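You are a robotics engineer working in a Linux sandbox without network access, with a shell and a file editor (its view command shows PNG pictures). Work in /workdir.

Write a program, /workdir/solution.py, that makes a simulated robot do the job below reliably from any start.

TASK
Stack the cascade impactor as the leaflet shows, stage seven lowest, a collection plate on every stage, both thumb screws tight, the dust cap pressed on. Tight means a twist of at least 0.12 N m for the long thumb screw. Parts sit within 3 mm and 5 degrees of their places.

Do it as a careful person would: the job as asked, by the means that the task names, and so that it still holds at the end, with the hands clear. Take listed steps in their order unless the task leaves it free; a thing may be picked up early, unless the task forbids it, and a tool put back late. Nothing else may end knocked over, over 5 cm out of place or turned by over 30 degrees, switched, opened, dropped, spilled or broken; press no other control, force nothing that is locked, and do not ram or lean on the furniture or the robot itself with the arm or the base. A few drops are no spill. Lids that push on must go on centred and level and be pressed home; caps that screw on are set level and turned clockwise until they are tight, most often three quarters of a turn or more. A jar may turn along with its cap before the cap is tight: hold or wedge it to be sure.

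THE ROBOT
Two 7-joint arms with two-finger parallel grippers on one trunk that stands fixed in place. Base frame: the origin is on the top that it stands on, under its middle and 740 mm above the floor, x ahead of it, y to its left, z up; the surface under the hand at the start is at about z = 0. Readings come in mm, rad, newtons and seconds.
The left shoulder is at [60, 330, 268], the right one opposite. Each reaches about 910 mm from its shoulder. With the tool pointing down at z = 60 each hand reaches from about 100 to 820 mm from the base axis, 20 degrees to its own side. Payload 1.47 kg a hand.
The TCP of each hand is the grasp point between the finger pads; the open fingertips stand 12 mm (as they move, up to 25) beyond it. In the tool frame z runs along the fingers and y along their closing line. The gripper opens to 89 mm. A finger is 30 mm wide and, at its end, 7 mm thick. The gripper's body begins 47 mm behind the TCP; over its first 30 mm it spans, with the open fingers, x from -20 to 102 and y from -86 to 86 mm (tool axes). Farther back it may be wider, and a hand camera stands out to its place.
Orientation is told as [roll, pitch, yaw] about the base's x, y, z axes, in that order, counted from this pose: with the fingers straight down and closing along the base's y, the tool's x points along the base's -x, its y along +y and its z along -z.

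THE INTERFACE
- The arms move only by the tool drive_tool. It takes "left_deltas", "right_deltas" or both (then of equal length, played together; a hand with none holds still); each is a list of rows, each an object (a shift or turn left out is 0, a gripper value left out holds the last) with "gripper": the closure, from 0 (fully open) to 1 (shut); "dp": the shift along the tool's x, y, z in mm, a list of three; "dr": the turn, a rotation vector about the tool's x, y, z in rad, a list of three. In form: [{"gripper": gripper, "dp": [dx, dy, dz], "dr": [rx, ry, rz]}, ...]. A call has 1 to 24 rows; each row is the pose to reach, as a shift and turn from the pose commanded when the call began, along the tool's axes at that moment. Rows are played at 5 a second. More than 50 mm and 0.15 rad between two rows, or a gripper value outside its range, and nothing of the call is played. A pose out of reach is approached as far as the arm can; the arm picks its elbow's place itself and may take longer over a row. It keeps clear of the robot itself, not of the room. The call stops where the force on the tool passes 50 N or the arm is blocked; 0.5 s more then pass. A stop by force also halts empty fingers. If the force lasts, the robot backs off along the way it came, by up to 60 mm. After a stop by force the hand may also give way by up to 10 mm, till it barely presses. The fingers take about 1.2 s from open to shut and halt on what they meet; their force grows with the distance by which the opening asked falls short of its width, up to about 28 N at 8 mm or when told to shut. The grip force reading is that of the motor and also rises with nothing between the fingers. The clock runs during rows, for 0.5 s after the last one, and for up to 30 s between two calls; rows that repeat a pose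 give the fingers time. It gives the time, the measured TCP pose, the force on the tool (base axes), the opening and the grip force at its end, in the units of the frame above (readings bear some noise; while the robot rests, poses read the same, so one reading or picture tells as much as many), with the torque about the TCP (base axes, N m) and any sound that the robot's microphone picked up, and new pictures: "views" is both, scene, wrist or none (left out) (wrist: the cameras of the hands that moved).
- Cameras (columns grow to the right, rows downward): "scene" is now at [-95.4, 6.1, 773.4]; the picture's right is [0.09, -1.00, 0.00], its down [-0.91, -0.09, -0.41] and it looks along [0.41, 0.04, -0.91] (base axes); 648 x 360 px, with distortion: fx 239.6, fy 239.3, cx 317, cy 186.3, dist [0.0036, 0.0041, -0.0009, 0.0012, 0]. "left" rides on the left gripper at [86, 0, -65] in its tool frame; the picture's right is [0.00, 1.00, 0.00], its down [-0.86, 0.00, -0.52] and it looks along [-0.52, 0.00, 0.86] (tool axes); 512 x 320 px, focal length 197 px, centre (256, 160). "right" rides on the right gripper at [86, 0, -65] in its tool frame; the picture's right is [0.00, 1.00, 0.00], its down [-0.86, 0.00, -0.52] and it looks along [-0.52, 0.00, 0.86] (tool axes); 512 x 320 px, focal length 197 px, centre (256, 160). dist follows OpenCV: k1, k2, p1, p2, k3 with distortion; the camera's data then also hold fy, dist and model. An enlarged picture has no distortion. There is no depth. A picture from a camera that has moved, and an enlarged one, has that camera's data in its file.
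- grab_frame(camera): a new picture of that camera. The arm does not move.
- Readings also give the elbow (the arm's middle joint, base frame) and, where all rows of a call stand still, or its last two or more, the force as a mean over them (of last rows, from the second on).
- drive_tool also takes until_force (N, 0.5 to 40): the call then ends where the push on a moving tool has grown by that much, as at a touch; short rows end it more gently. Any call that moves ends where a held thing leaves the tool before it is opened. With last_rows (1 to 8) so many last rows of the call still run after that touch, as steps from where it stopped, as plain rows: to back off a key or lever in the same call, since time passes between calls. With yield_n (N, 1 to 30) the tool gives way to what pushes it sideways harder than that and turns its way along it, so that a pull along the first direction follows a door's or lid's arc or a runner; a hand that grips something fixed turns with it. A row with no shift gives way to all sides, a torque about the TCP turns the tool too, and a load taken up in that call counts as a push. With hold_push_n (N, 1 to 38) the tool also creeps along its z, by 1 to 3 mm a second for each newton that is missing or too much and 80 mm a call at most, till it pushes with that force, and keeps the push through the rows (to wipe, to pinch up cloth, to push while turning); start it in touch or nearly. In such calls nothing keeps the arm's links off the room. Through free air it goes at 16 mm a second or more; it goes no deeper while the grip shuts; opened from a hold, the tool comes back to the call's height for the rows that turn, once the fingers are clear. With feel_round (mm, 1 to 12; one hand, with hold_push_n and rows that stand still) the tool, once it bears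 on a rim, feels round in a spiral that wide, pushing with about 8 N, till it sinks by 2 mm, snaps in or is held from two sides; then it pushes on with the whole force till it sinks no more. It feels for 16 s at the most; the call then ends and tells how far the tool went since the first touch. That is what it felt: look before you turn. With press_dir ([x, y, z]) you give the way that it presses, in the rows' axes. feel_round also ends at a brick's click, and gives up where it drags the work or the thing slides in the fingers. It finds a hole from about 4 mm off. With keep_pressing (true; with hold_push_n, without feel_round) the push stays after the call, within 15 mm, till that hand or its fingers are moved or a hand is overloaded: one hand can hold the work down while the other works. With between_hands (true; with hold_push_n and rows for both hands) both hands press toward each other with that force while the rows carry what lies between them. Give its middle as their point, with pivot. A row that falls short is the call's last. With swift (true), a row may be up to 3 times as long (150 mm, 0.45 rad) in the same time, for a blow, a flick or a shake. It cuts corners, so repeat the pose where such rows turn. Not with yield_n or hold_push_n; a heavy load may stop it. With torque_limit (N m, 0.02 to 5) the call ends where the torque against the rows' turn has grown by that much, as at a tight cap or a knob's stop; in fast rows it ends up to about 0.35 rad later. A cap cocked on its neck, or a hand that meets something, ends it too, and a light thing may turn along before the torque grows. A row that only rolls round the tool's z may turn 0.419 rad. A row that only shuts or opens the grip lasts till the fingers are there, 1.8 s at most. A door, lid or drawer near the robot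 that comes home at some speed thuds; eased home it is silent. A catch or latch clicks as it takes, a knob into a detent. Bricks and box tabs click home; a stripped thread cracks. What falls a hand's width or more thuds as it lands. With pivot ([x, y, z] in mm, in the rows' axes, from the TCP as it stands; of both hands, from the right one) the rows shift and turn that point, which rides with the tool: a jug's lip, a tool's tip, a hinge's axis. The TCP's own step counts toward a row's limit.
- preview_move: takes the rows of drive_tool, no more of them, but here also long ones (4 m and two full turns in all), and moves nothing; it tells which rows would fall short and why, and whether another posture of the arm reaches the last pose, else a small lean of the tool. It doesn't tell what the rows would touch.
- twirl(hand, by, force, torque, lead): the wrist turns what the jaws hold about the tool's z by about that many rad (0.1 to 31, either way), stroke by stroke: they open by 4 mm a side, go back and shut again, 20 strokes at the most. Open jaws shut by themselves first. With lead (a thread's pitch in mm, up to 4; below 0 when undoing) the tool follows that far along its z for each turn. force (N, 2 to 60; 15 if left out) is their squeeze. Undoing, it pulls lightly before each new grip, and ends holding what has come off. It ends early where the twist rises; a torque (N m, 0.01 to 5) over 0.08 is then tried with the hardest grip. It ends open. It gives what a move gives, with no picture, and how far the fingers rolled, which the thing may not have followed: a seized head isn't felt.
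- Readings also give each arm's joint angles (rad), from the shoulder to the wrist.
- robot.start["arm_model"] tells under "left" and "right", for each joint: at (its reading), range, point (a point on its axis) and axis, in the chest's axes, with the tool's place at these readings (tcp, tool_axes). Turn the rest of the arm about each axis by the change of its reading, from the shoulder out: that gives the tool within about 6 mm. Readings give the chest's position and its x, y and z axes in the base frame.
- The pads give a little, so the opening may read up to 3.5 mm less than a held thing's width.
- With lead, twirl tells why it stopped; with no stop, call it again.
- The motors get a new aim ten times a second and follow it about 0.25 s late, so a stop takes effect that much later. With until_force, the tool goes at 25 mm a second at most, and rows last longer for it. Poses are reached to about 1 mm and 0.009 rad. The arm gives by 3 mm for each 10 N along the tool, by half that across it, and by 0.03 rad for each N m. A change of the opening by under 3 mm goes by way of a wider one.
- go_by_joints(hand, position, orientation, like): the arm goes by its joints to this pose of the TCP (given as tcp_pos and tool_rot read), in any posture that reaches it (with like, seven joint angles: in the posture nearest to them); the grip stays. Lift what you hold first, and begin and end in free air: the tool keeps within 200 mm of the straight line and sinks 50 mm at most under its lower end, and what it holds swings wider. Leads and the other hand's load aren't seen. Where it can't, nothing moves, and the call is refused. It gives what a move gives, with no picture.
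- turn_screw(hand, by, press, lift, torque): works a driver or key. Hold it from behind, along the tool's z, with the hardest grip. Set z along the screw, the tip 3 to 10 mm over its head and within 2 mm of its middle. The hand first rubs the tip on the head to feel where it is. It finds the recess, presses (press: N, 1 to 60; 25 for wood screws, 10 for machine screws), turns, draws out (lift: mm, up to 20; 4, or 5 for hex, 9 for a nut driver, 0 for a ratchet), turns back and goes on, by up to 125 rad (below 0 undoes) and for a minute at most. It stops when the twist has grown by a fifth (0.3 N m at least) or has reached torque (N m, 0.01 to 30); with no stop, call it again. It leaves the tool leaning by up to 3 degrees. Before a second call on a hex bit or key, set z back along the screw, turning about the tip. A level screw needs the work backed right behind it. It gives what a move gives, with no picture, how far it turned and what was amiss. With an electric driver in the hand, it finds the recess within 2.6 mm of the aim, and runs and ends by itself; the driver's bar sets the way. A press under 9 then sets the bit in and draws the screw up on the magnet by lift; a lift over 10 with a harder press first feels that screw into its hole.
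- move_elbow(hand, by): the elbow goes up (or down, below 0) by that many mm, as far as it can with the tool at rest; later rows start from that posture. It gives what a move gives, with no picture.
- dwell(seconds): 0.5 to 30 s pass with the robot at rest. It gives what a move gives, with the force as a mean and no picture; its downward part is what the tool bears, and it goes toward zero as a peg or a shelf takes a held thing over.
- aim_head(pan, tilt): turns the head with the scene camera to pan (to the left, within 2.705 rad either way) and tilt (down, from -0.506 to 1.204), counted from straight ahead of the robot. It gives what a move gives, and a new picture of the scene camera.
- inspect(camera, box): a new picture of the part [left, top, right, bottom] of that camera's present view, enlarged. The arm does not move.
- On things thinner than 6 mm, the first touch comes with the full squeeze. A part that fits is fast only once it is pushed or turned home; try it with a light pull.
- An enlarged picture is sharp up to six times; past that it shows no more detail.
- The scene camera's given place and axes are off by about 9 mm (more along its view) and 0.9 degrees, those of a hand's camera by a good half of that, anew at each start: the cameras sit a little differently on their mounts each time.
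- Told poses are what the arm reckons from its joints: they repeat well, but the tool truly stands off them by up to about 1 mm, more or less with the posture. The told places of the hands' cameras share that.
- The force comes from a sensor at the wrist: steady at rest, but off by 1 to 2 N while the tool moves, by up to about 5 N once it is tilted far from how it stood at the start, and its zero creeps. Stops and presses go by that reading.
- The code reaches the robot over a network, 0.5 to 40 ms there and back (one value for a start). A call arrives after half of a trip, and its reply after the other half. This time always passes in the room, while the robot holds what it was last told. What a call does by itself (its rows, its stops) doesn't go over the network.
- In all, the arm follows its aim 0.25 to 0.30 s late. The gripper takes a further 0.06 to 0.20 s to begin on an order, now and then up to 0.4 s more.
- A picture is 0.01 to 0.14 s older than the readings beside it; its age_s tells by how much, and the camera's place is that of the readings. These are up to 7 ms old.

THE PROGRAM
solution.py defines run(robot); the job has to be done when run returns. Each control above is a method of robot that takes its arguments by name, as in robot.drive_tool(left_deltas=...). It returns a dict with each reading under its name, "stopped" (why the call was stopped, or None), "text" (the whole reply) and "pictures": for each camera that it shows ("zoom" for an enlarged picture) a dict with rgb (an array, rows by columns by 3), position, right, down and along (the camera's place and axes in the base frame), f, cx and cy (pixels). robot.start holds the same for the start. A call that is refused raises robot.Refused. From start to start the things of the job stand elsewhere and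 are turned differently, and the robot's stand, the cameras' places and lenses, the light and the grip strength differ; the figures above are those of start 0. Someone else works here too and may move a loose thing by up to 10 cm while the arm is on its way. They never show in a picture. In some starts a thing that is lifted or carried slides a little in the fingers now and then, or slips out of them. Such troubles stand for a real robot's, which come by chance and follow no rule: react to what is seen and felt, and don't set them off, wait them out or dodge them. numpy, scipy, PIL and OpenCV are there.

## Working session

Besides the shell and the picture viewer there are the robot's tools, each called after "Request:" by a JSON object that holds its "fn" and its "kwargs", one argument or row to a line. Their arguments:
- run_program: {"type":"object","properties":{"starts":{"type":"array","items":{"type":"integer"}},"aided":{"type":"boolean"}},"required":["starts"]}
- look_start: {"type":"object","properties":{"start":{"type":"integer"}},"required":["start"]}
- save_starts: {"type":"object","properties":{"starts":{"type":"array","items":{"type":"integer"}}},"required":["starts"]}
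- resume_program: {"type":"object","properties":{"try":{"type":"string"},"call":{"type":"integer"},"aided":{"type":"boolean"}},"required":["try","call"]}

Start 0 reads:
time: 0.0
left_tcp_pos: [415.4, 449.6, 347.5]
left_tool_rot: [0.0, 0.0, -0.003]
left_force: [0.0, 0.0, 0.0]
left_moment: [0.0, 0.0, 0.0]
left_grip_width: 88.7
left_finger_force: 0.1
left_joint angles: [-0.92, -0.401, 0.475, 2.042, 0.18, 1.463, 2.641]
left_elbow: [36.0, 258.8, 556.0]
right_tcp_pos: [462.6, -25.2, 341.7]
right_tool_rot: [0.0, 0.0, -0.002]
right_force: [0.0, 0.0, 0.0]
right_moment: [0.0, 0.0, 0.0]
right_grip_width: 88.7
right_finger_force: 0.0
right_joint angles: [0.459, 0.094, 0.202, 1.604, -0.019, 1.445, -2.478]
right_elbow: [125.9, -286.0, 555.0]
chest position: [0.2, -0.1, 268.0]
chest axes: [[1.0, 0.0, 0.0], [0.0, 1.0, 0.0], [0.0, 0.0, 1.0]]
head pan, tilt: [0.094, 1.148]
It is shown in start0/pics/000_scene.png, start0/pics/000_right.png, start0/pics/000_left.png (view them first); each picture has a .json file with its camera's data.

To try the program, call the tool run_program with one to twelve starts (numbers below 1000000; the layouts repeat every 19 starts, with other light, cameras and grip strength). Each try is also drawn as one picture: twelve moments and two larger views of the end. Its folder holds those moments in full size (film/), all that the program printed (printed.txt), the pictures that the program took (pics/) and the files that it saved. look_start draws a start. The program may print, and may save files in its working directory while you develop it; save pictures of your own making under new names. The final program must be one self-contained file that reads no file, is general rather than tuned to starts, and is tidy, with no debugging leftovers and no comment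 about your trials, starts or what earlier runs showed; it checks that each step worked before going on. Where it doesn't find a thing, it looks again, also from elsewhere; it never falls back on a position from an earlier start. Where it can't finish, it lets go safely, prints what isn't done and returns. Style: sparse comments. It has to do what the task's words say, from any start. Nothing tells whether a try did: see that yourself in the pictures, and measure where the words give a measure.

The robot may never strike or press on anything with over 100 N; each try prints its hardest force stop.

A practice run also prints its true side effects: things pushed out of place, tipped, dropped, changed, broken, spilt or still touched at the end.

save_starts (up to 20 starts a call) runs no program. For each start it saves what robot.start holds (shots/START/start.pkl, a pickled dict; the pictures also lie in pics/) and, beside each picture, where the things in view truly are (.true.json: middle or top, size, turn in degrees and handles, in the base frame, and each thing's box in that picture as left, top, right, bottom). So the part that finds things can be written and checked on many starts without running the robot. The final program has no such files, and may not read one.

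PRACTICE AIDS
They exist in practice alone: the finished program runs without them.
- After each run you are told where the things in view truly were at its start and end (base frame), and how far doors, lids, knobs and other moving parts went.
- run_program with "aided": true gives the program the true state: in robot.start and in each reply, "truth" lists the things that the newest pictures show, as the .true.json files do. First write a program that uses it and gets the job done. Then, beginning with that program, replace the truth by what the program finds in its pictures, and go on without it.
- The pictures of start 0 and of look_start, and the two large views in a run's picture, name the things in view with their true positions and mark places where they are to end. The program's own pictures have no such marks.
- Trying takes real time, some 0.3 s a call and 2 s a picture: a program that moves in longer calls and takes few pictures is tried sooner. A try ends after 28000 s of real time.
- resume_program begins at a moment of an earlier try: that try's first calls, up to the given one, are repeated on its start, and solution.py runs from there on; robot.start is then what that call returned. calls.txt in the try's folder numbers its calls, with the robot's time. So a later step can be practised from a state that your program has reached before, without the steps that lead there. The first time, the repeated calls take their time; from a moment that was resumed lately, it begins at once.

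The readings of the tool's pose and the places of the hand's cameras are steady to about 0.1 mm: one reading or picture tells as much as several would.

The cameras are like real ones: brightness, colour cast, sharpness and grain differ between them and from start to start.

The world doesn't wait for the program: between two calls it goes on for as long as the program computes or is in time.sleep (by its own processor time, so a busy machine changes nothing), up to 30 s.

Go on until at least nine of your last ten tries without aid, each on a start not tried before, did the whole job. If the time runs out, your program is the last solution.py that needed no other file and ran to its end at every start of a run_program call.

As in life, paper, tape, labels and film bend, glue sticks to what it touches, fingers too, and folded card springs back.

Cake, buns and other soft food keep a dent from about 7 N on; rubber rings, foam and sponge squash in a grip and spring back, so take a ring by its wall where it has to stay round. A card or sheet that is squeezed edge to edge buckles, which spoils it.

```bash
cd /workdir; ls -laR . | head -50; cat start0/pics/*.json; nproc; free -g; python3 -c "import cv2, scipy, numpy; print(cv2.__version__, scipy.__version__, numpy.__version__)"
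```

```text
.:
total 16
drwxr-xr-x  4 agent agent 4096 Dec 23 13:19 .
drwxr-xr-x 22 root  root  4096 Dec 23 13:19 ..
drwxr-xr-x  2 agent agent 4096 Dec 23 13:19 pics
drwxr-xr-x  3 agent agent 4096 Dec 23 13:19 start0

./pics:
total 8
drwxr-xr-x 2 agent agent 4096 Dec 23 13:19 .
drwxr-xr-x 4 agent agent 4096 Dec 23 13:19 ..

./start0:
total 12
drwxr-xr-x 3 agent agent 4096 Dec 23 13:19 .
drwxr-xr-x 4 agent agent 4096 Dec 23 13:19 ..
drwxr-xr-x 2 agent agent 4096 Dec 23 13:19 pics

./start0/pics:
total 836
drwxr-xr-x 2 agent agent   4096 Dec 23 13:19 .
drwxr-xr-x 3 agent agent   4096 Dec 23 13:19 ..
-rw-r--r-- 1 agent agent    193 Jan  1  1970 000_left.json
-rw-r--r-- 1 agent agent 254287 Jan  1  1970 000_left.png
-rw-r--r-- 1 agent agent    190 Jan  1  1970 000_right.json
-rw-r--r-- 1 agent agent 239495 Jan  1  1970 000_right.png
-rw-r--r-- 1 agent agent    271 Jan  1  1970 000_scene.json
-rw-r--r-- 1 agent agent 334184 Jan  1  1970 000_scene.png
{"position": [328.2, 449.5, 412.3], "right": [0.0043, 1.0, 0.0009], "down": [0.8575, -0.0041, 0.5146], "along": [0.5146, -0.0015, -0.8575], "f": 197.2, "cx": 256.0, "cy": 160.0, "age_s": 0.042}{"position": [376.4, -25.0, 406.9], "right": [0.0019, 1.0, 0.0011], "down": [0.8571, -0.0022, 0.5151], "along": [0.5151, -0.0, -0.8571], "f": 197.2, "cx": 256.0, "cy": 160.0, "age_s": 0.051}{"position": [-95.4, 6.1, 773.4], "right": [0.0945, -0.9955, 0.0], "down": [-0.9082, -0.0862, -0.4095], "along": [0.4077, 0.0387, -0.9123], "f": 239.6, "cx": 317.0, "cy": 186.3, "fy": 239.3, "dist": [0.0036, 0.0041, -0.0009, 0.0012, 0], "model": "radial", "age_s": 0.055}2
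               total        used        free      shared  buff/cache   available
Mem:               3           0           3           0           0           3
Swap:              0           0           0
4.12.0 1.16.1 2.3.5
```

View /workdir/start0/pics/000_scene.png

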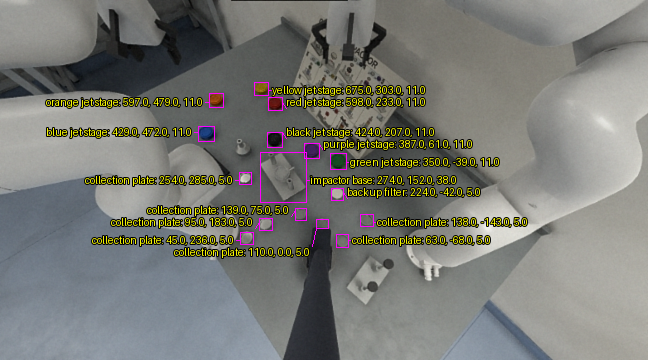

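View /workdir/start0/pics/000_right.png

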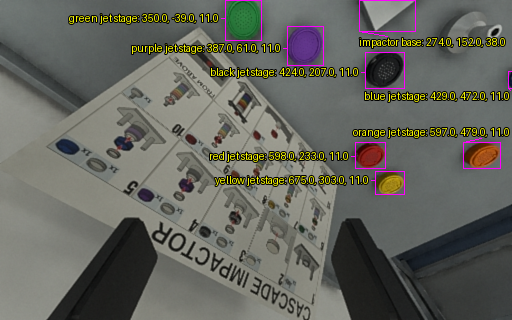

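View /workdir/start0/pics/000_left.png

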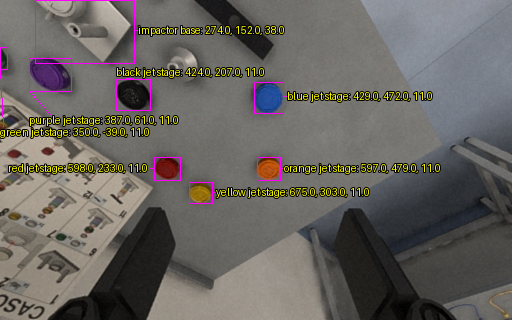

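Request:
{"fn": "save_starts", "kwargs": {
  "starts": [0,1,2,3,4,5,6,7,8,9,10,11,12,13,14,15,16,17,18]
}}

```text
shots/0: start.pkl, pics/000_scene.true.json, pics/000_right.true.json, pics/000_left.true.json
shots/1: start.pkl, pics/000_scene.true.json, pics/000_right.true.json, pics/000_left.true.json
shots/2: start.pkl, pics/000_scene.true.json, pics/000_right.true.json, pics/000_left.true.json
shots/3: start.pkl, pics/000_scene.true.json, pics/000_right.true.json, pics/000_left.true.json
shots/4: start.pkl, pics/000_scene.true.json, pics/000_right.true.json, pics/000_left.true.json
shots/5: start.pkl, pics/000_scene.true.json, pics/000_right.true.json, pics/000_left.true.json
shots/6: start.pkl, pics/000_scene.true.json, pics/000_right.true.json, pics/000_left.true.json
shots/7: start.pkl, pics/000_scene.true.json, pics/000_right.true.json, pics/000_left.true.json
shots/8: start.pkl, pics/000_scene.true.json, pics/000_right.true.json, pics/000_left.true.json
shots/9: start.pkl, pics/000_scene.true.json, pics/000_right.true.json, pics/000_left.true.json
shots/10: start.pkl, pics/000_scene.true.json, pics/000_right.true.json, pics/000_left.true.json
shots/11: start.pkl, pics/000_scene.true.json, pics/000_right.true.json, pics/000_left.true.json
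shots/12: start.pkl, pics/000_scene.true.json, pics/000_right.true.json, pics/000_left.true.json
shots/13: start.pkl, pics/000_scene.true.json, pics/000_right.true.json, pics/000_left.true.json
shots/14: start.pkl, pics/000_scene.true.json, pics/000_right.true.json, pics/000_left.true.json
shots/15: start.pkl, pics/000_scene.true.json, pics/000_right.true.json, pics/000_left.true.json
shots/16: start.pkl, pics/000_scene.true.json, pics/000_right.true.json, pics/000_left.true.json
shots/17: start.pkl, pics/000_scene.true.json, pics/000_right.true.json, pics/000_left.true.json
shots/18: start.pkl, pics/000_scene.true.json, pics/000_right.true.json, pics/000_left.true.json
```

```bash
cd /workdir; ls -la shots/0 shots/0/pics; cat shots/0/pics/000_scene.true.json; echo; cat shots/0/pics/000_left.true.json; echo; python3 -c "
import pickle
d=pickle.load(open('shots/0/start.pkl','rb'))
for k,v in d.items():
    if k!='pictures': print(k,':',v)
for k,v in d['pictures'].items(): print(k,{a:(b if a!='rgb' else b.shape) for a,b in v.items()})
"
```

```text
shots/0:
total 1664
drwxr-xr-x  3 agent agent    4096 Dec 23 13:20 .
drwxr-xr-x 21 agent agent    4096 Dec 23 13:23 ..
drwxr-xr-x  2 agent agent    4096 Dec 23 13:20 pics
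-rw-r--r--  1 agent agent 1687661 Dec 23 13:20 start.pkl

shots/0/pics:
total 824
drwxr-xr-x 2 agent agent   4096 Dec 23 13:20 .
drwxr-xr-x 3 agent agent   4096 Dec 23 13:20 ..
-rw-r--r-- 1 agent agent    193 Jan  1  1970 000_left.json
-rw-r--r-- 1 agent agent 251228 Jan  1  1970 000_left.png
-rw-r--r-- 1 agent agent   2488 Jan  1  1970 000_left.true.json
-rw-r--r-- 1 agent agent    190 Jan  1  1970 000_right.json
-rw-r--r-- 1 agent agent 227072 Jan  1  1970 000_right.png
-rw-r--r-- 1 agent agent   2492 Jan  1  1970 000_right.true.json
-rw-r--r-- 1 agent agent    271 Jan  1  1970 000_scene.json
-rw-r--r-- 1 agent agent 324871 Jan  1  1970 000_scene.png
-rw-r--r-- 1 agent agent   2732 Jan  1  1970 000_scene.true.json
{"time_s": 0.0, "things": [{"name": "impactor base", "centre": [274.0, 152.0, 38.0], "size": [170.0, 95.0, 75.0], "yaw": -141.0, "tilt": 0, "foot_top_z": [0.0, 75.0], "box": [260, 152, 306, 202]}, {"name": "backup filter", "centre": [224.0, -42.0, 5.0], "size": [39.0, 39.0, 10.0], "yaw": 58.0, "tilt": 0, "foot_top_z": [0.0, 10.0], "box": [331, 188, 343, 200]}, {"name": "black jet stage", "centre": [424.0, 207.0, 11.0], "size": [56.0, 56.0, 22.0], "yaw": 10.0, "tilt": 0, "foot_top_z": [0.0, 22.0], "box": [267, 132, 282, 147]}, {"name": "collection plate", "centre": [45.0, 236.0, 5.0], "size": [39.0, 39.0, 10.0], "yaw": 32.0, "tilt": 0, "foot_top_z": [0.0, 10.0], "box": [240, 232, 253, 244]}, {"name": "purple jet stage", "centre": [387.0, 61.0, 11.0], "size": [56.0, 56.0, 22.0], "yaw": -44.0, "tilt": 0, "foot_top_z": [0.0, 22.0], "box": [304, 143, 319, 158]}, {"name": "collection plate", "centre": [138.0, -143.0, 5.0], "size": [39.0, 39.0, 10.0], "yaw": 95.0, "tilt": 0, "foot_top_z": [0.0, 10.0], "box": [360, 214, 373, 226]}, {"name": "blue jet stage", "centre":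 [429.0, 472.0, 11.0], "size": [56.0, 56.0, 22.0], "yaw": 144.0, "tilt": 0, "foot_top_z": [0.0, 22.0], "box": [198, 126, 214, 141]}, {"name": "collection plate", "centre": [254.0, 285.0, 5.0], "size": [39.0, 39.0, 10.0], "yaw": 144.0, "tilt": 0, "foot_top_z": [0.0, 10.0], "box": [239, 172, 251, 184]}, {"name": "green jet stage", "centre": [350.0, -39.0, 11.0], "size": [56.0, 56.0, 22.0], "yaw": -2.0, "tilt": 0, "foot_top_z": [0.0, 22.0], "box": [330, 153, 346, 169]}, {"name": "collection plate", "centre": [110.0, 0.0, 5.0], "size": [39.0, 39.0, 10.0], "yaw": -145.0, "tilt": 0, "foot_top_z": [0.0, 10.0], "box": [316, 219, 328, 228]}, {"name": "yellow jet stage", "centre": [675.0, 303.0, 11.0], "size": [56.0, 56.0, 22.0], "yaw": 86.0, "tilt": 0, "foot_top_z": [0.0, 22.0], "box": [254, 82, 268, 95]}, {"name": "collection plate", "centre": [95.0, 183.0, 5.0], "size": [39.0, 39.0, 10.0], "yaw": -157.0, "tilt": 0, "foot_top_z": [0.0, 10.0], "box": [259, 218, 272, 230]}, {"name": "orange jet stage", "centre": [597.0, 479.0, 11.0], "size": [56.0, 56.0, 22.0], "yaw": 103.0, "tilt": 0, "foot_top_z": [0.0, 22.0], "box": [209, 93, 223, 107]}, {"name": "collection plate", "centre": [63.0, -68.0, 5.0], "size": [39.0, 39.0, 10.0], "yaw": -26.0, "tilt": 0, "foot_top_z": [0.0, 10.0], "box": [336, 234, 348, 247]}, {"name": "red jet stage", "centre": [598.0, 233.0, 11.0], "size": [56.0, 56.0, 22.0], "yaw": -133.0, "tilt": 0, "foot_top_z": [0.0, 22.0], "box": [268, 97, 282, 110]}, {"name": "collection plate", "centre": [139.0, 75.0, 5.0], "size": [39.0, 39.0, 10.0], "yaw": -140.0, "tilt": 0, "foot_top_z": [0.0, 10.0], "box": [295, 208, 306, 220]}]}
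{"time_s": 0.0, "things": [{"name": "impactor base", "centre": [274.0, 152.0, 38.0], "size": [170.0, 95.0, 75.0], "yaw": -141.0, "tilt": 0, "foot_top_z": [0.0, 75.0], "box": [35, 0, 134, 63]}, {"name": "backup filter", "centre": [224.0, -42.0, 5.0], "size": [39.0, 39.0, 10.0], "yaw": 58.0, "tilt": 0, "foot_top_z": [0.0, 10.0]}, {"name": "black jet stage", "centre": [424.0, 207.0, 11.0], "size": [56.0, 56.0, 22.0], "yaw": 10.0, "tilt": 0, "foot_top_z": [0.0, 22.0], "box": [116, 79, 150, 110]}, {"name": "collection plate", "centre": [45.0, 236.0, 5.0], "size": [39.0, 39.0, 10.0], "yaw": 32.0, "tilt": 0, "foot_top_z": [0.0, 10.0]}, {"name": "purple jet stage", "centre": [387.0, 61.0, 11.0], "size": [56.0, 56.0, 22.0], "yaw": -44.0, "tilt": 0, "foot_top_z": [0.0, 22.0], "box": [29, 58, 71, 91]}, {"name": "collection plate", "centre": [138.0, -143.0, 5.0], "size": [39.0, 39.0, 10.0], "yaw": 95.0, "tilt": 0, "foot_top_z": [0.0, 10.0]}, {"name": "blue jet stage", "centre": [429.0, 472.0, 11.0], "size": [56.0, 56.0, 22.0], "yaw": 144.0, "tilt": 0, "foot_top_z": [0.0, 22.0], "box": [254, 82, 283, 113]}, {"name": "collection plate", "centre": [254.0, 285.0, 5.0], "size": [39.0, 39.0, 10.0], "yaw": 144.0, "tilt": 0, "foot_top_z": [0.0, 10.0]}, {"name": "green jet stage", "centre": [350.0, -39.0, 11.0], "size": [56.0, 56.0, 22.0], "yaw": -2.0, "tilt": 0, "foot_top_z": [0.0, 22.0], "box": [0, 47, 7, 69]}, {"name": "collection plate", "centre": [110.0, 0.0, 5.0], "size": [39.0, 39.0, 10.0], "yaw": -145.0, "tilt": 0, "foot_top_z": [0.0, 10.0]}, {"name": "yellow jet stage", "centre": [675.0, 303.0, 11.0], "size": [56.0, 56.0, 22.0], "yaw": 86.0, "tilt": 0, "foot_top_z": [0.0, 22.0], "box": [189, 182, 212, 203]}, {"name": "collection plate", "centre": [95.0, 183.0, 5.0], "size": [39.0, 39.0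, 10.0], "yaw": -157.0, "tilt": 0, "foot_top_z": [0.0, 10.0]}, {"name": "orange jet stage", "centre": [597.0, 479.0, 11.0], "size": [56.0, 56.0, 22.0], "yaw": 103.0, "tilt": 0, "foot_top_z": [0.0, 22.0], "box": [257, 157, 280, 180]}, {"name": "collection plate", "centre": [63.0, -68.0, 5.0], "size": [39.0, 39.0, 10.0], "yaw": -26.0, "tilt": 0, "foot_top_z": [0.0, 10.0]}, {"name": "red jet stage", "centre": [598.0, 233.0, 11.0], "size": [56.0, 56.0, 22.0], "yaw": -133.0, "tilt": 0, "foot_top_z": [0.0, 22.0], "box": [154, 157, 180, 180]}, {"name": "collection plate", "centre": [139.0, 75.0, 5.0], "size": [39.0, 39.0, 10.0], "yaw": -140.0, "tilt": 0, "foot_top_z": [0.0, 10.0]}]}
stopped : None
text : time: 0.0
left_tcp_pos: [415.4, 449.6, 347.5]
left_tool_rot: [0.0, 0.0, -0.003]
left_force: [0.0, 0.0, 0.0]
left_moment: [0.0, 0.0, 0.0]
left_grip_width: 88.7
left_finger_force: 0.1
left_joint angles: [-0.92, -0.401, 0.475, 2.042, 0.18, 1.463, 2.641]
left_elbow: [36.0, 258.8, 556.0]
right_tcp_pos: [462.6, -25.2, 341.7]
right_tool_rot: [0.0, 0.0, -0.002]
right_force: [0.0, 0.0, 0.0]
right_moment: [0.0, 0.0, 0.0]
right_grip_width: 88.7
right_finger_force: 0.0
right_joint angles: [0.459, 0.094, 0.202, 1.604, -0.019, 1.445, -2.478]
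right_elbow: [125.9, -286.0, 555.0]
chest position: [0.2, -0.1, 268.0]
chest axes: [[1.0, 0.0, 0.0], [0.0, 1.0, 0.0], [0.0, 0.0, 1.0]]
head pan, tilt: [0.094, 1.148]
time : 0.0
left_tcp_pos : [415.4, 449.6, 347.5]
left_tool_rot : [0.0, 0.0, -0.003]
left_force : [0.0, 0.0, 0.0]
left_moment : [0.0, 0.0, 0.0]
left_grip_width : 88.7
left_finger_force : 0.1
left_joint angles : [-0.92, -0.401, 0.475, 2.042, 0.18, 1.463, 2.641]
left_elbow : [36.0, 258.8, 556.0]
right_tcp_pos : [462.6, -25.2, 341.7]
right_tool_rot : [0.0, 0.0, -0.002]
right_force : [0.0, 0.0, 0.0]
right_moment : [0.0, 0.0, 0.0]
right_grip_width : 88.7
right_finger_force : 0.0
right_joint angles : [0.459, 0.094, 0.202, 1.604, -0.019, 1.445, -2.478]
right_elbow : [125.9, -286.0, 555.0]
chest position : [0.2, -0.1, 268.0]
chest axes : [[1.0, 0.0, 0.0], [0.0, 1.0, 0.0], [0.0, 0.0, 1.0]]
head pan, tilt : [0.094, 1.148]
arm_model : {'left': {'at': [-0.91996, -0.4009, 0.47473, 2.04273, 0.18012, 1.46189, 2.64016], 'range': [[-3.05433, 3.05433], [-2.02458, 2.05949], [-3.05433, 3.05433], [-0.05236, 3.15905], [-3.05433, 3.05433], [-1.65806, 3.10669], [-3.05433, 3.05433]], 'point': [[60.0, 330.0, 0.0], [60.0, 330.0, 0.0], [-9.3, 239.0, 269.8], [35.9, 258.7, 288.0], [348.9, 413.1, 326.3], [348.9, 413.1, 326.3], [415.6, 449.4, 229.3]], 'axis': [[0.0, 0.0, -1.0], [-0.7956, 0.6059, 0.0], [0.2364, 0.3104, -0.9207], [-0.4527, 0.8737, 0.1783], [-0.8733, -0.4748, 0.1094], [-0.4776, 0.8786, 0.0002], [0.0007, 0.0001, 1.0]], 'slides': [False, False, False, False, False, False, False], 'tcp': [415.5, 449.4, 79.5], 'tool_axes': [[-1.0, 0.0034, 0.0007], [0.0034, 1.0, -0.0001], [-0.0007, -0.0001, -1.0]]}, 'right': {'at': [0.45902, 0.09477, 0.20176, 1.60448, -0.01902, 1.44426, -2.47784], 'range': [[-3.05433, 3.05433], [-2.02458, 2.05949],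 [-3.05433, 3.05433], [-0.05236, 3.15905], [-3.05433, 3.05433], [-1.65806, 3.10669], [-3.05433, 3.05433]], 'point': [[60.0, -330.0, 0.0], [60.0, -330.0, 0.0], [84.8, -317.7, 291.7], [126.1, -285.6, 286.9], [402.7, -71.9, 320.5], [402.7, -71.9, 320.5], [462.6, -25.1, 223.5]], 'axis': [[0.0, 0.0, 1.0], [-0.443, 0.8965, 0.0], [0.0848, 0.0419, 0.9955], [-0.6129, 0.79, 0.0189], [0.7823, 0.61, -0.1261], [-0.6149, 0.7886, 0.0001], [0.0, 0.0001, -1.0]], 'slides': [False, False, False, False, False, False, False], 'tcp': [462.6, -25.1, 73.7], 'tool_axes': [[-1.0, 0.0015, 0.0], [0.0015, 1.0, 0.0001], [0.0, 0.0001, -1.0]]}}
scene {'position': array([-95.4,   6.1, 773.4]), 'right': array([ 0.0945, -0.9955,  0.    ]), 'down': array([-0.9082, -0.0862, -0.4095]), 'along': array([ 0.4077,  0.0387, -0.9123]), 'f': 239.6, 'cx': 317.0, 'cy': 186.3, 'fy': 239.3, 'dist': array([ 0.0036,  0.0041, -0.0009,  0.0012,  0.    ]), 'model': 'radial', 'age_s': 0.055, 'rgb': (360, 648, 3)}
right {'position': array([376.4, -25. , 406.9]), 'right': array([0.0019, 1.    , 0.0011]), 'down': array([ 0.8571, -0.0022,  0.5151]), 'along': array([ 0.5151, -0.    , -0.8571]), 'f': 197.2, 'cx': 256.0, 'cy': 160.0, 'age_s': 0.051, 'rgb': (320, 512, 3)}
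left {'position': array([328.2, 449.5, 412.3]), 'right': array([4.3e-03, 1.0e+00, 9.0e-04]), 'down': array([ 0.8575, -0.0041,  0.5146]), 'along': array([ 0.5146, -0.0015, -0.8575]), 'f': 197.2, 'cx': 256.0, 'cy': 160.0, 'age_s': 0.042, 'rgb': (320, 512, 3)}
```

```bash
cd /workdir; mkdir -p tmp; python3 -c "
import pickle, numpy as np, cv2
ims=[pickle.load(open(f'shots/{i}/start.pkl','rb'))['pictures']['scene']['rgb'] for i in range(19)]
for k in range(0,19,6):
    s=[im.copy() for im in ims[k:k+6]]
    for j,im in enumerate(s): cv2.putText(im,str(k+j),(10,30),0,1,(255,0,0),2)
    while len(s)<6: s.append(s[0]*0)
    cv2.imwrite(f'tmp/sc{k}.png',np.vstack([np.hstack(s[i:i+2]) for i in (0,2,4)])[:,:,::-1])
"
```

```text
(no output)
```

View /workdir/tmp/sc0.png

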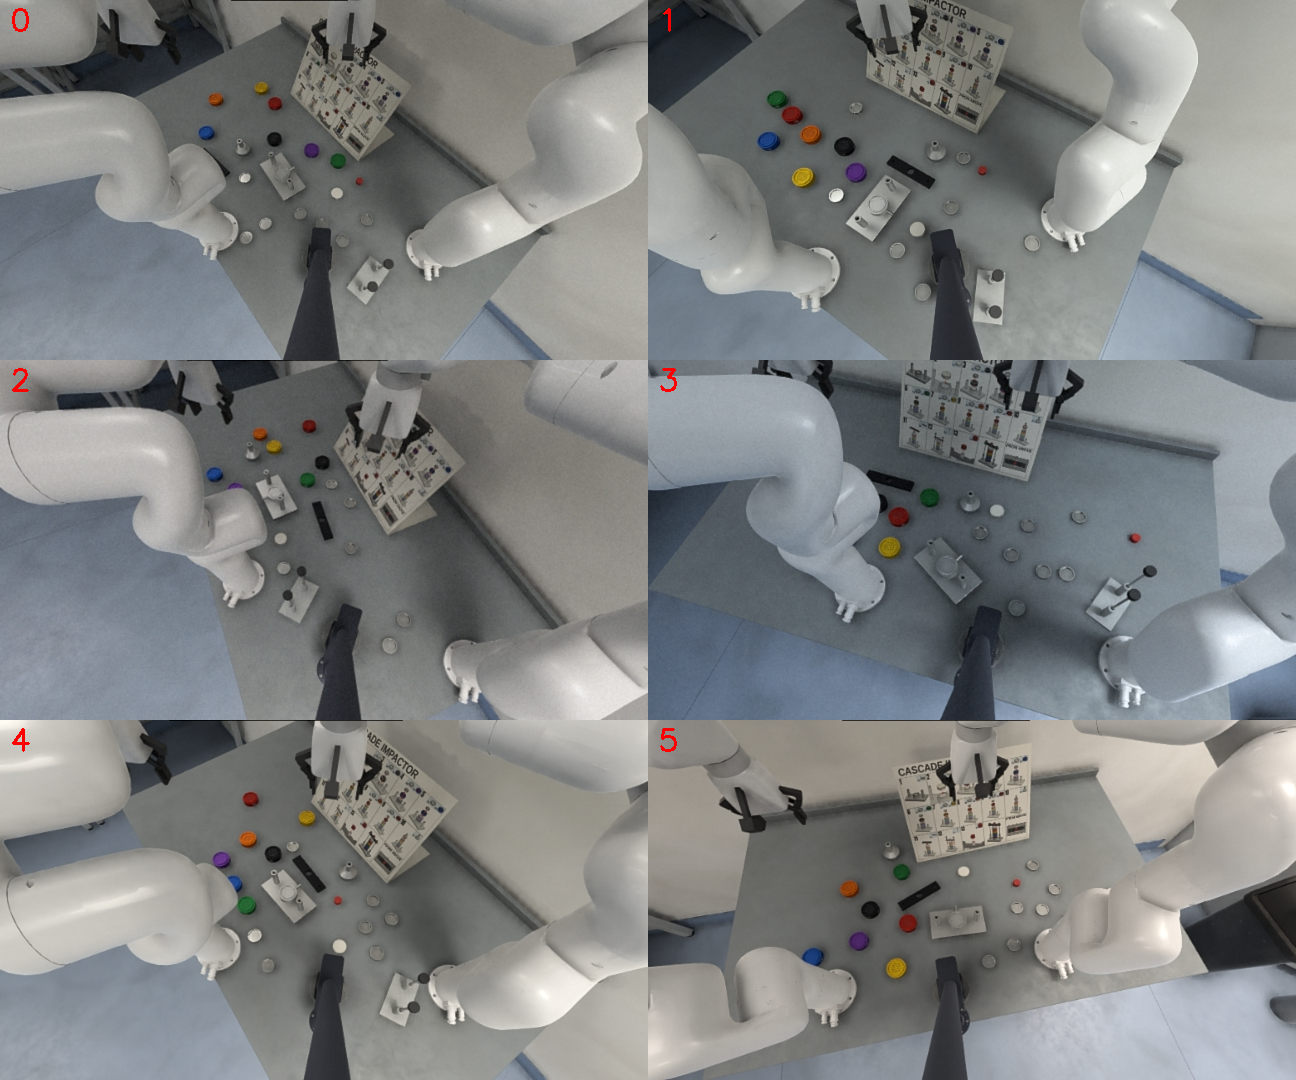

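View /workdir/tmp/sc6.png

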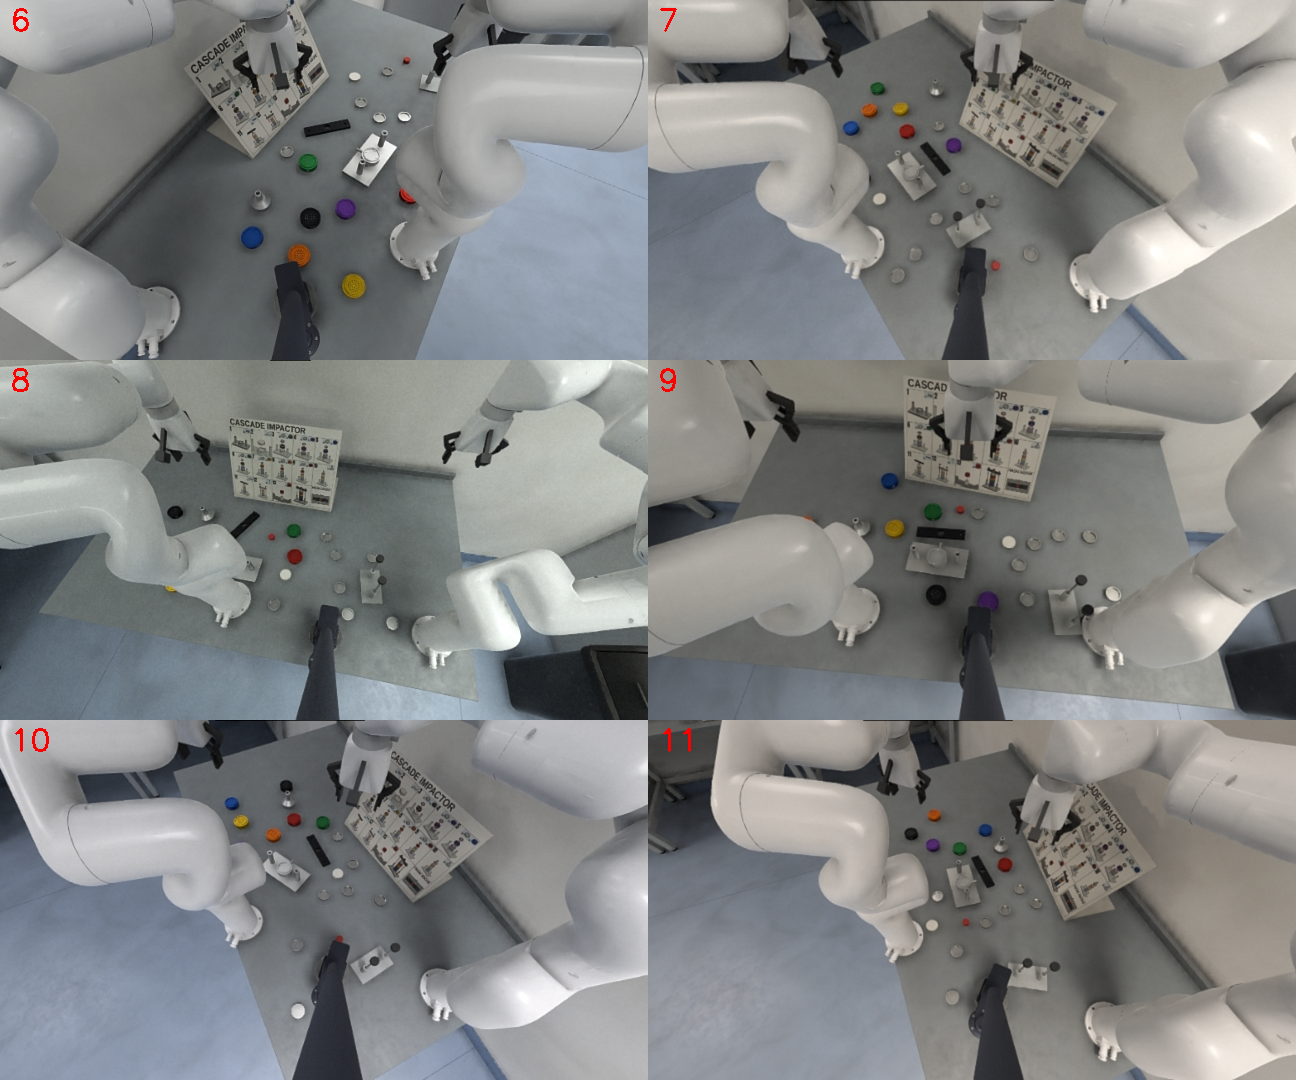

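View /workdir/tmp/sc12.png

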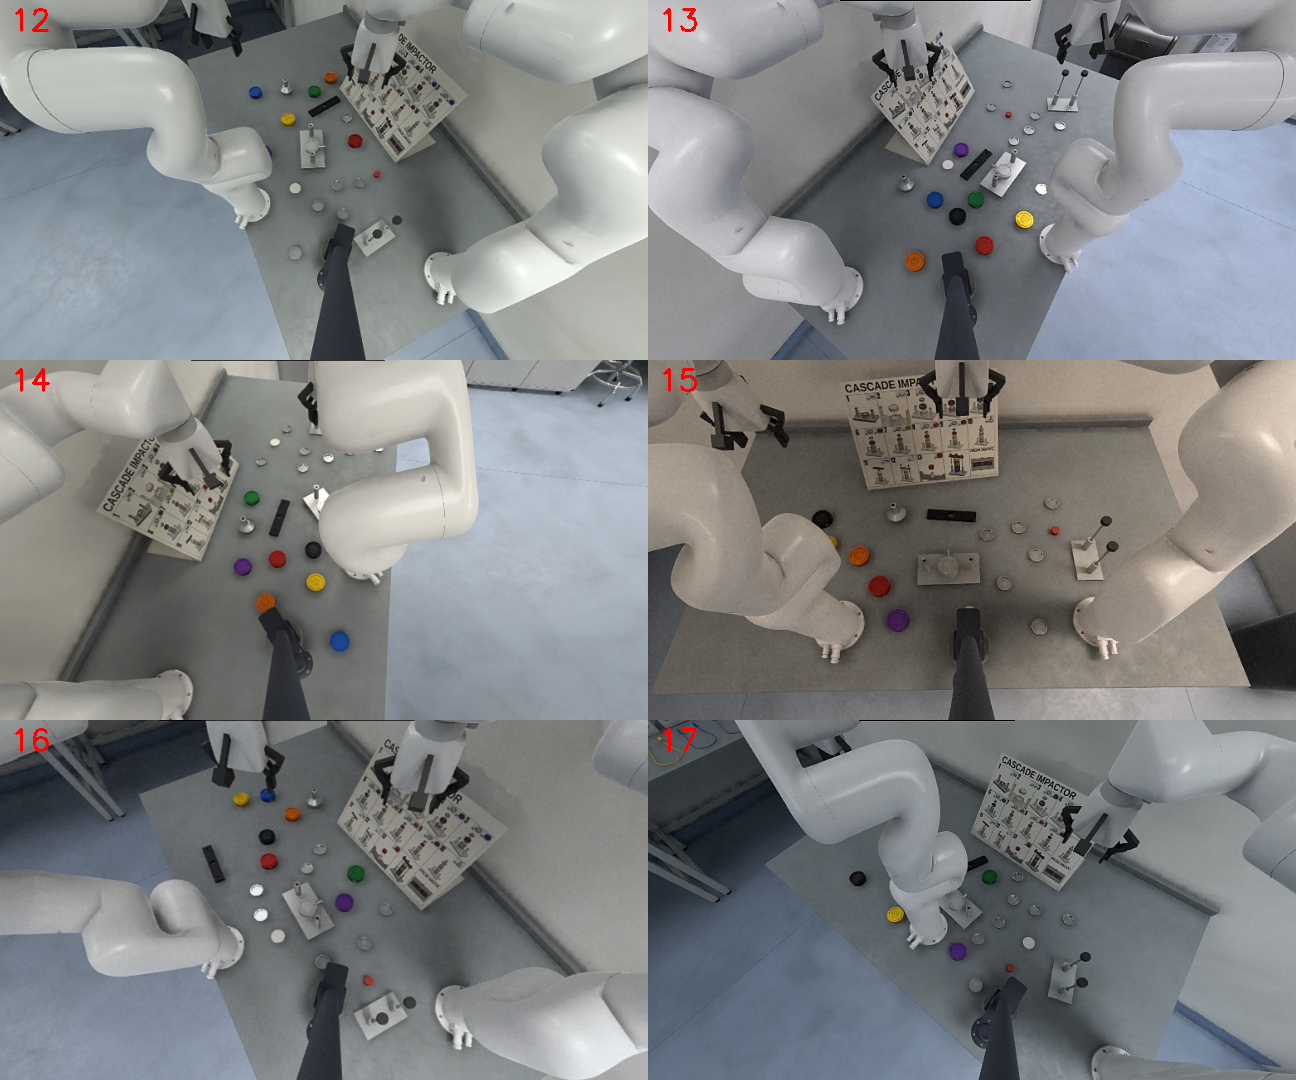

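```bash
cd /workdir; python3 -c "
import json,pickle
for i in range(19):
    T={}
    for c in ('scene','left','right'):
        for t in json.load(open(f'shots/{i}/pics/000_{c}.true.json'))['things']:
            T[(t['name'],tuple(t['centre']))]=t
    d=pickle.load(open(f'shots/{i}/start.pkl','rb'))
    print(i,d['chest position'],d['left_tcp_pos'],d['right_tcp_pos'],d['head pan, tilt'],len(T))
    print('   ','; '.join(f\"{t['name'].split()[0][:4]} {int(t['centre'][0])},{int(t['centre'][1])}\"+(f\" yaw{t['yaw']} {t['size']}\" if 'base' in t['name'] else '') for t in T.values()))
    print('   ',{(t['name'].split()[-1],tuple(t['size']),tuple(t['foot_top_z'])) for t in T.values()})
"
```

```text
0 [0.2, -0.1, 268.0] [415.4, 449.6, 347.5] [462.6, -25.2, 341.7] [0.094, 1.148] 16
    impa 274,152 yaw-141.0 [170.0, 95.0, 75.0]; back 224,-42; blac 424,207; coll 45,236; purp 387,61; coll 138,-143; blue 429,472; coll 254,285; gree 350,-39; coll 110,0; yell 675,303; coll 95,183; oran 597,479; coll 63,-68; red 598,233; coll 139,75
    {('base', (170.0, 95.0, 75.0), (0.0, 75.0)), ('filter', (39.0, 39.0, 10.0), (0.0, 10.0)), ('plate', (39.0, 39.0, 10.0), (0.0, 10.0)), ('stage', (56.0, 56.0, 22.0), (0.0, 22.0))}
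1 [-0.2, 0.1, 268.1] [213.6, 699.1, 333.0] [493.8, 23.3, 250.9] [-0.209, 1.201] 16
    impa 196,150 yaw135.0 [170.0, 95.0, 75.0]; back 115,62; blac 405,231; coll 256,263; purp 313,204; coll 296,-104; blue 469,446; coll -43,73; gree 620,424; coll 70,120; yell 327,348; coll 14,-224; oran 465,324; coll 154,-37; red 549,379; coll 538,187
    {('base', (170.0, 95.0, 75.0), (0.0, 75.0)), ('filter', (39.0, 39.0, 10.0), (0.0, 10.0)), ('plate', (39.0, 39.0, 10.0), (0.0, 10.0)), ('stage', (56.0, 56.0, 22.0), (0.0, 22.0))}
2 [0.0, 0.1, 268.0] [383.8, 513.1, 287.7] [386.1, 62.6, 325.6] [0.354, 1.117] 16
    impa 367,368 yaw48.0 [170.0, 95.0, 75.0]; back 224,282; blac 570,269; purp 341,513; coll 134,229; blue 378,620; coll 271,58; gree 475,290; coll 488,202; yell 577,471; coll 32,-127; oran 622,555; coll 435,115; red 733,387; coll 113,-147; inle 514,533
    {('filter', (39.0, 39.0, 10.0), (0.0, 10.0)), ('cone', (56.0, 56.0, 62.0), (0.0, 62.0)), ('base', (170.0, 95.0, 75.0), (0.0, 75.0)), ('plate', (39.0, 39.0, 10.0), (0.0, 10.0)), ('stage', (56.0, 56.0, 22.0), (0.0, 22.0))}
3 [-0.1, 0.0, 267.8] [389.3, 509.0, 296.7] [462.2, 25.3, 298.9] [0.274, 1.129] 16
    impa 169,130 yaw-122.0 [170.0, 95.0, 75.0]; back 376,50; blac 305,385; coll 254,-18; coll 240,-167; coll 353,-44; gree 365,248; coll 295,77; yell 182,298; coll 117,-61; oran 334,514; coll 230,-108; red 279,310; coll 420,-176; inle 375,129; clam 392,385
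    {('filter', (39.0, 39.0, 10.0), (0.0, 10.0)), ('cone', (56.0, 56.0, 62.0), (0.0, 62.0)), ('base', (170.0, 95.0, 75.0), (0.0, 75.0)), ('yoke', (148.0, 32.0, 11.0), (0.0, 11.0)), ('plate', (39.0, 39.0, 10.0), (0.0, 10.0)), ('stage', (56.0, 56.0, 22.0), (0.0, 22.0))}
4 [0.2, -0.0, 268.0] [335.7, 462.6, 354.7] [388.1, 52.3, 326.9] [0.166, 1.141] 16
    impa 260,164 yaw-130.0 [170.0, 95.0, 75.0]; back 124,-14; blac 401,248; coll 195,-81; purp 349,413; coll 233,-156; blue 267,349; coll 285,-95; gree 204,285; coll 441,190; yell 567,165; coll 114,237; oran 443,347; coll 121,-121; red 621,386; coll 35,177
    {('base', (170.0, 95.0, 75.0), (0.0, 75.0)), ('filter', (39.0, 39.0, 10.0), (0.0, 10.0)), ('plate', (39.0, 39.0, 10.0), (0.0, 10.0)), ('stage', (56.0, 56.0, 22.0), (0.0, 22.0))}
5 [-0.1, -0.2, 268.2] [448.1, 336.8, 275.3] [440.0, -142.0, 287.6] [-0.188, 1.143] 16
    impa 202,-53 yaw-93.0 [170.0, 95.0, 75.0]; back 380,-108; blac 295,215; coll 94,-209; purp 196,253; blue 171,390; coll 358,-351; gree 418,103; coll 212,-252; yell 91,147; coll 58,-122; oran 384,280; coll 254,-394; red 225,100; coll 190,-331; inle 503,130
    {('filter', (39.0, 39.0, 10.0), (0.0, 10.0)), ('cone', (56.0, 56.0, 62.0), (0.0, 62.0)), ('base', (170.0, 95.0, 75.0), (0.0, 75.0)), ('plate', (39.0, 39.0, 10.0), (0.0, 10.0)), ('stage', (56.0, 56.0, 22.0), (0.0, 22.0))}
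6 [-0.1, -0.0, 268.0] [457.0, -75.0, 257.9] [401.0, -510.5, 256.2] [-0.271, 1.091] 16
    impa 338,-305 yaw-51.0 [170.0, 95.0, 75.0]; back 677,-371; blac 199,-87; coll 426,-72; purp 200,-187; coll 480,-391; blue 185,74; coll 463,-470; gree 371,-124; yell 0,-144; coll 556,-353; oran 106,-34; coll 672,-491; red 198,-376; coll 340,-514; inle 281,33
    {('filter', (39.0, 39.0, 10.0), (0.0, 10.0)), ('cone', (56.0, 56.0, 62.0), (0.0, 62.0)), ('base', (170.0, 95.0, 75.0), (0.0, 75.0)), ('plate', (39.0, 39.0, 10.0), (0.0, 10.0)), ('stage', (56.0, 56.0, 22.0), (0.0, 22.0))}
7 [0.1, -0.1, 268.2] [440.4, 457.6, 302.8] [462.6, 3.4, 293.7] [0.131, 1.098] 16
    impa 313,238 yaw-135.0 [170.0, 95.0, 75.0]; back 216,323; blac 281,403; coll 172,132; purp 451,118; coll 289,56; blue 480,504; coll 254,-37; gree 688,463; coll 57,173; yell 592,344; coll 100,-158; oran 570,461; coll -7,208; red 491,296; coll 529,188
    {('base', (170.0, 95.0, 75.0), (0.0, 75.0)), ('filter', (39.0, 39.0, 10.0), (0.0, 10.0)), ('plate', (39.0, 39.0, 10.0), (0.0, 10.0)), ('stage', (56.0, 56.0, 22.0), (0.0, 22.0))}
8 [0.1, -0.1, 268.1] [416.8, 498.5, 267.2] [549.4, -330.0, 267.3] [0.178, 1.094] 16
    impa 175,354 yaw89.0 [170.0, 95.0, 75.0]; back 178,173; blac 362,683; coll 80,-61; coll 164,-23; coll 299,-126; gree 360,183; coll 77,-205; yell 76,543; coll 286,6; coll 67,183; red 252,155; coll 355,55; inle 368,543; clam 352,385; long 156,-133
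    {('filter', (39.0, 39.0, 10.0), (0.0, 10.0)), ('cone', (56.0, 56.0, 62.0), (0.0, 62.0)), ('base', (170.0, 95.0, 75.0), (0.0, 75.0)), ('yoke', (148.0, 32.0, 11.0), (0.0, 11.0)), ('screw', (24.0, 24.0, 155.0), (8.0, 163.0)), ('plate', (39.0, 39.0, 10.0), (0.0, 10.0)), ('stage', (56.0, 56.0, 22.0), (0.0, 22.0))}
9 [0.1, -0.1, 267.9] [336.8, 450.6, 354.7] [389.2, 46.2, 283.1] [0.089, 1.117] 16
    impa 226,129 yaw-95.0 [170.0, 95.0, 75.0]; back 297,-75; blac 120,120; coll 226,-105; purp 111,-23; coll 330,-222; blue 495,323; coll 332,-313; gree 385,163; coll 297,-150; yell 315,271; coll 128,-127; oran 307,552; coll 161,-358; red 210,434; coll 391,22
    {('base', (170.0, 95.0, 75.0), (0.0, 75.0)), ('filter', (39.0, 39.0, 10.0), (0.0, 10.0)), ('plate', (39.0, 39.0, 10.0), (0.0, 10.0)), ('stage', (56.0, 56.0, 22.0), (0.0, 22.0))}
10 [-0.1, -0.0, 268.1] [348.8, 485.5, 355.6] [384.5, 73.8, 319.5] [0.332, 1.178] 16
    impa 290,271 yaw-108.0 [170.0, 95.0, 75.0]; back 345,87; blac 688,429; coll 505,137; purp 325,468; coll 289,33; blue 518,605; coll -138,59; gree 550,214; coll 245,107; yell 441,524; coll 403,45; oran 425,377; coll 44,132; red 525,328; coll 291,-87
    {('base', (170.0, 95.0, 75.0), (0.0, 75.0)), ('filter', (39.0, 39.0, 10.0), (0.0, 10.0)), ('plate', (39.0, 39.0, 10.0), (0.0, 10.0)), ('stage', (56.0, 56.0, 22.0), (0.0, 22.0))}
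11 [-0.0, -0.0, 268.1] [414.4, 453.3, 263.5] [389.0, 45.6, 288.7] [0.412, 1.108] 16
    impa 322,229 yaw-142.0 [170.0, 95.0, 75.0]; back 134,264; blac 466,532; coll 85,149; purp 447,420; coll 243,297; blue 606,255; coll 286,56; gree 474,314; coll 356,-36; yell 275,391; coll 390,36; oran 598,491; coll -48,103; red 471,121; coll 218,100
    {('base', (170.0, 95.0, 75.0), (0.0, 75.0)), ('filter', (39.0, 39.0, 10.0), (0.0, 10.0)), ('plate', (39.0, 39.0, 10.0), (0.0, 10.0)), ('stage', (56.0, 56.0, 22.0), (0.0, 22.0))}
12 [-0.1, 0.1, 268.0] [401.7, 499.4, 313.3] [456.5, 76.6, 279.2] [0.358, 1.187] 16
    impa 342,209 yaw-157.0 [170.0, 95.0, 75.0]; back 166,211; blac 250,479; purp 263,379; coll 134,21; blue 524,542; coll -42,126; gree 614,302; coll 528,128; yell 437,351; coll 227,74; oran 712,261; coll 265,1; red 429,65; coll 132,112; inle 585,421
    {('filter', (39.0, 39.0, 10.0), (0.0, 10.0)), ('cone', (56.0, 56.0, 62.0), (0.0, 62.0)), ('base', (170.0, 95.0, 75.0), (0.0, 75.0)), ('plate', (39.0, 39.0, 10.0), (0.0, 10.0)), ('stage', (56.0, 56.0, 22.0), (0.0, 22.0))}
13 [-0.1, 0.1, 267.9] [516.3, 17.5, 312.3] [491.2, -447.4, 321.2] [-0.199, 1.066] 16
    impa 337,-226 yaw-47.0 [170.0, 95.0, 75.0]; back 415,-42; blac 210,-39; coll 250,-339; purp 468,-102; coll 468,-305; blue 284,24; coll 656,-267; gree 256,-110; coll 777,-366; yell 153,-245; coll 574,-426; oran 94,112; coll 502,-502; red 99,-102; coll 506,-377
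    {('base', (170.0, 95.0, 75.0), (0.0, 75.0)), ('filter', (39.0, 39.0, 10.0), (0.0, 10.0)), ('plate', (39.0, 39.0, 10.0), (0.0, 10.0)), ('stage', (56.0, 56.0, 22.0), (0.0, 22.0))}
14 [-0.0, -0.1, 267.8] [387.1, -58.8, 283.0] [348.8, -402.0, 341.5] [-0.632, 1.134] 16
    impa 284,-354 yaw176.0 [170.0, 95.0, 75.0]; back 671,-378; blac 181,-226; coll 473,-505; purp 265,-7; coll 491,-395; blue -96,-121; coll 708,-460; gree 484,-163; coll 559,-451; yell 85,-167; coll 399,-702; oran 121,-7; coll 453,-599; red 223,-112; coll 615,-280
    {('base', (170.0, 95.0, 75.0), (0.0, 75.0)), ('filter', (39.0, 39.0, 10.0), (0.0, 10.0)), ('plate', (39.0, 39.0, 10.0), (0.0, 10.0)), ('stage', (56.0, 56.0, 22.0), (0.0, 22.0))}
15 [-0.2, 0.2, 268.0] [435.5, 469.8, 266.2] [462.5, 4.9, 316.3] [-0.019, 1.117] 16
    impa 211,52 yaw-89.0 [170.0, 95.0, 75.0]; blac 376,434; coll 165,-99; purp 70,180; coll 337,-152; coll 48,-178; yell 287,402; coll 246,-193; oran 251,304; coll 419,-262; red 161,237; coll 314,-59; inle 387,210; clam 383,45; long 197,-332; long 266,-332
    {('cone', (56.0, 56.0, 62.0), (0.0, 62.0)), ('base', (170.0, 95.0, 75.0), (0.0, 75.0)), ('yoke', (148.0, 32.0, 11.0), (0.0, 11.0)), ('screw', (24.0, 24.0, 155.0), (8.0, 163.0)), ('plate', (39.0, 39.0, 10.0), (0.0, 10.0)), ('stage', (56.0, 56.0, 22.0), (0.0, 22.0))}
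16 [-0.0, -0.1, 267.9] [366.5, 283.0, 326.5] [386.7, -61.8, 336.7] [0.274, 1.126] 16
    impa 235,123 yaw-136.0 [170.0, 95.0, 75.0]; back 131,185; blac 461,334; coll 257,297; purp 285,23; coll 181,255; blue 647,397; coll 295,-102; gree 395,9; coll 458,145; yell 600,482; coll 91,41; oran 582,279; coll 375,167; red 368,295; coll 174,-59
    {('base', (170.0, 95.0, 75.0), (0.0, 75.0)), ('filter', (39.0, 39.0, 10.0), (0.0, 10.0)), ('plate', (39.0, 39.0, 10.0), (0.0, 10.0)), ('stage', (56.0, 56.0, 22.0), (0.0, 22.0))}
17 [-0.2, 0.2, 268.1] [185.8, 710.6, 354.8] [386.2, 63.4, 309.4] [0.649, 1.11] 16
    impa 183,309 yaw-97.0 [170.0, 95.0, 75.0]; back 221,38; blac 38,662; coll 322,165; purp 54,199; coll 335,82; blue 195,611; coll 376,-24; gree 347,287; coll 130,174; yell 21,446; coll 414,205; oran 313,712; coll 219,155; red 201,483; coll 7,92
    {('base', (170.0, 95.0, 75.0), (0.0, 75.0)), ('filter', (39.0, 39.0, 10.0), (0.0, 10.0)), ('plate', (39.0, 39.0, 10.0), (0.0, 10.0)), ('stage', (56.0, 56.0, 22.0), (0.0, 22.0))}
18 [-0.1, -0.0, 267.9] [385.0, -72.1, 328.0] [395.1, -429.2, 299.5] [-0.457, 1.096] 16
    impa 355,-316 yaw-52.0 [170.0, 95.0, 75.0]; back 444,-444; blac 176,-249; purp 104,109; coll 280,-486; blue 215,-82; coll 551,-447; gree 118,-129; coll 541,-226; yell 340,-99; coll 377,-502; oran 317,30; coll 614,-361; red 479,-151; coll 482,-515; inle 219,64
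    {('filter', (39.0, 39.0, 10.0), (0.0, 10.0)), ('cone', (56.0, 56.0, 62.0), (0.0, 62.0)), ('base', (170.0, 95.0, 75.0), (0.0, 75.0)), ('plate', (39.0, 39.0, 10.0), (0.0, 10.0)), ('stage', (56.0, 56.0, 22.0), (0.0, 22.0))}
```

```bash
cd /workdir; cat > solution.py <<'EOF'
import pickle
def run(robot):
    out=[]
    for box in ([222,52,348,156],[226,60,290,108],[280,62,344,110],[226,98,290,146],[280,104,344,152],[350,185,400,250],[220,145,320,230]):
        r=robot.inspect(camera='scene',box=box)
        p=r['pictures']['zoom']; print({k:(v if k!='rgb' else v.shape) for k,v in p.items()})
        print(r['text'])
        out.append(r)
    print(r.keys()); print(r.get('truth'))
    pickle.dump(out,open('z.pkl','wb'))
EOF
```

```text
(no output)
```

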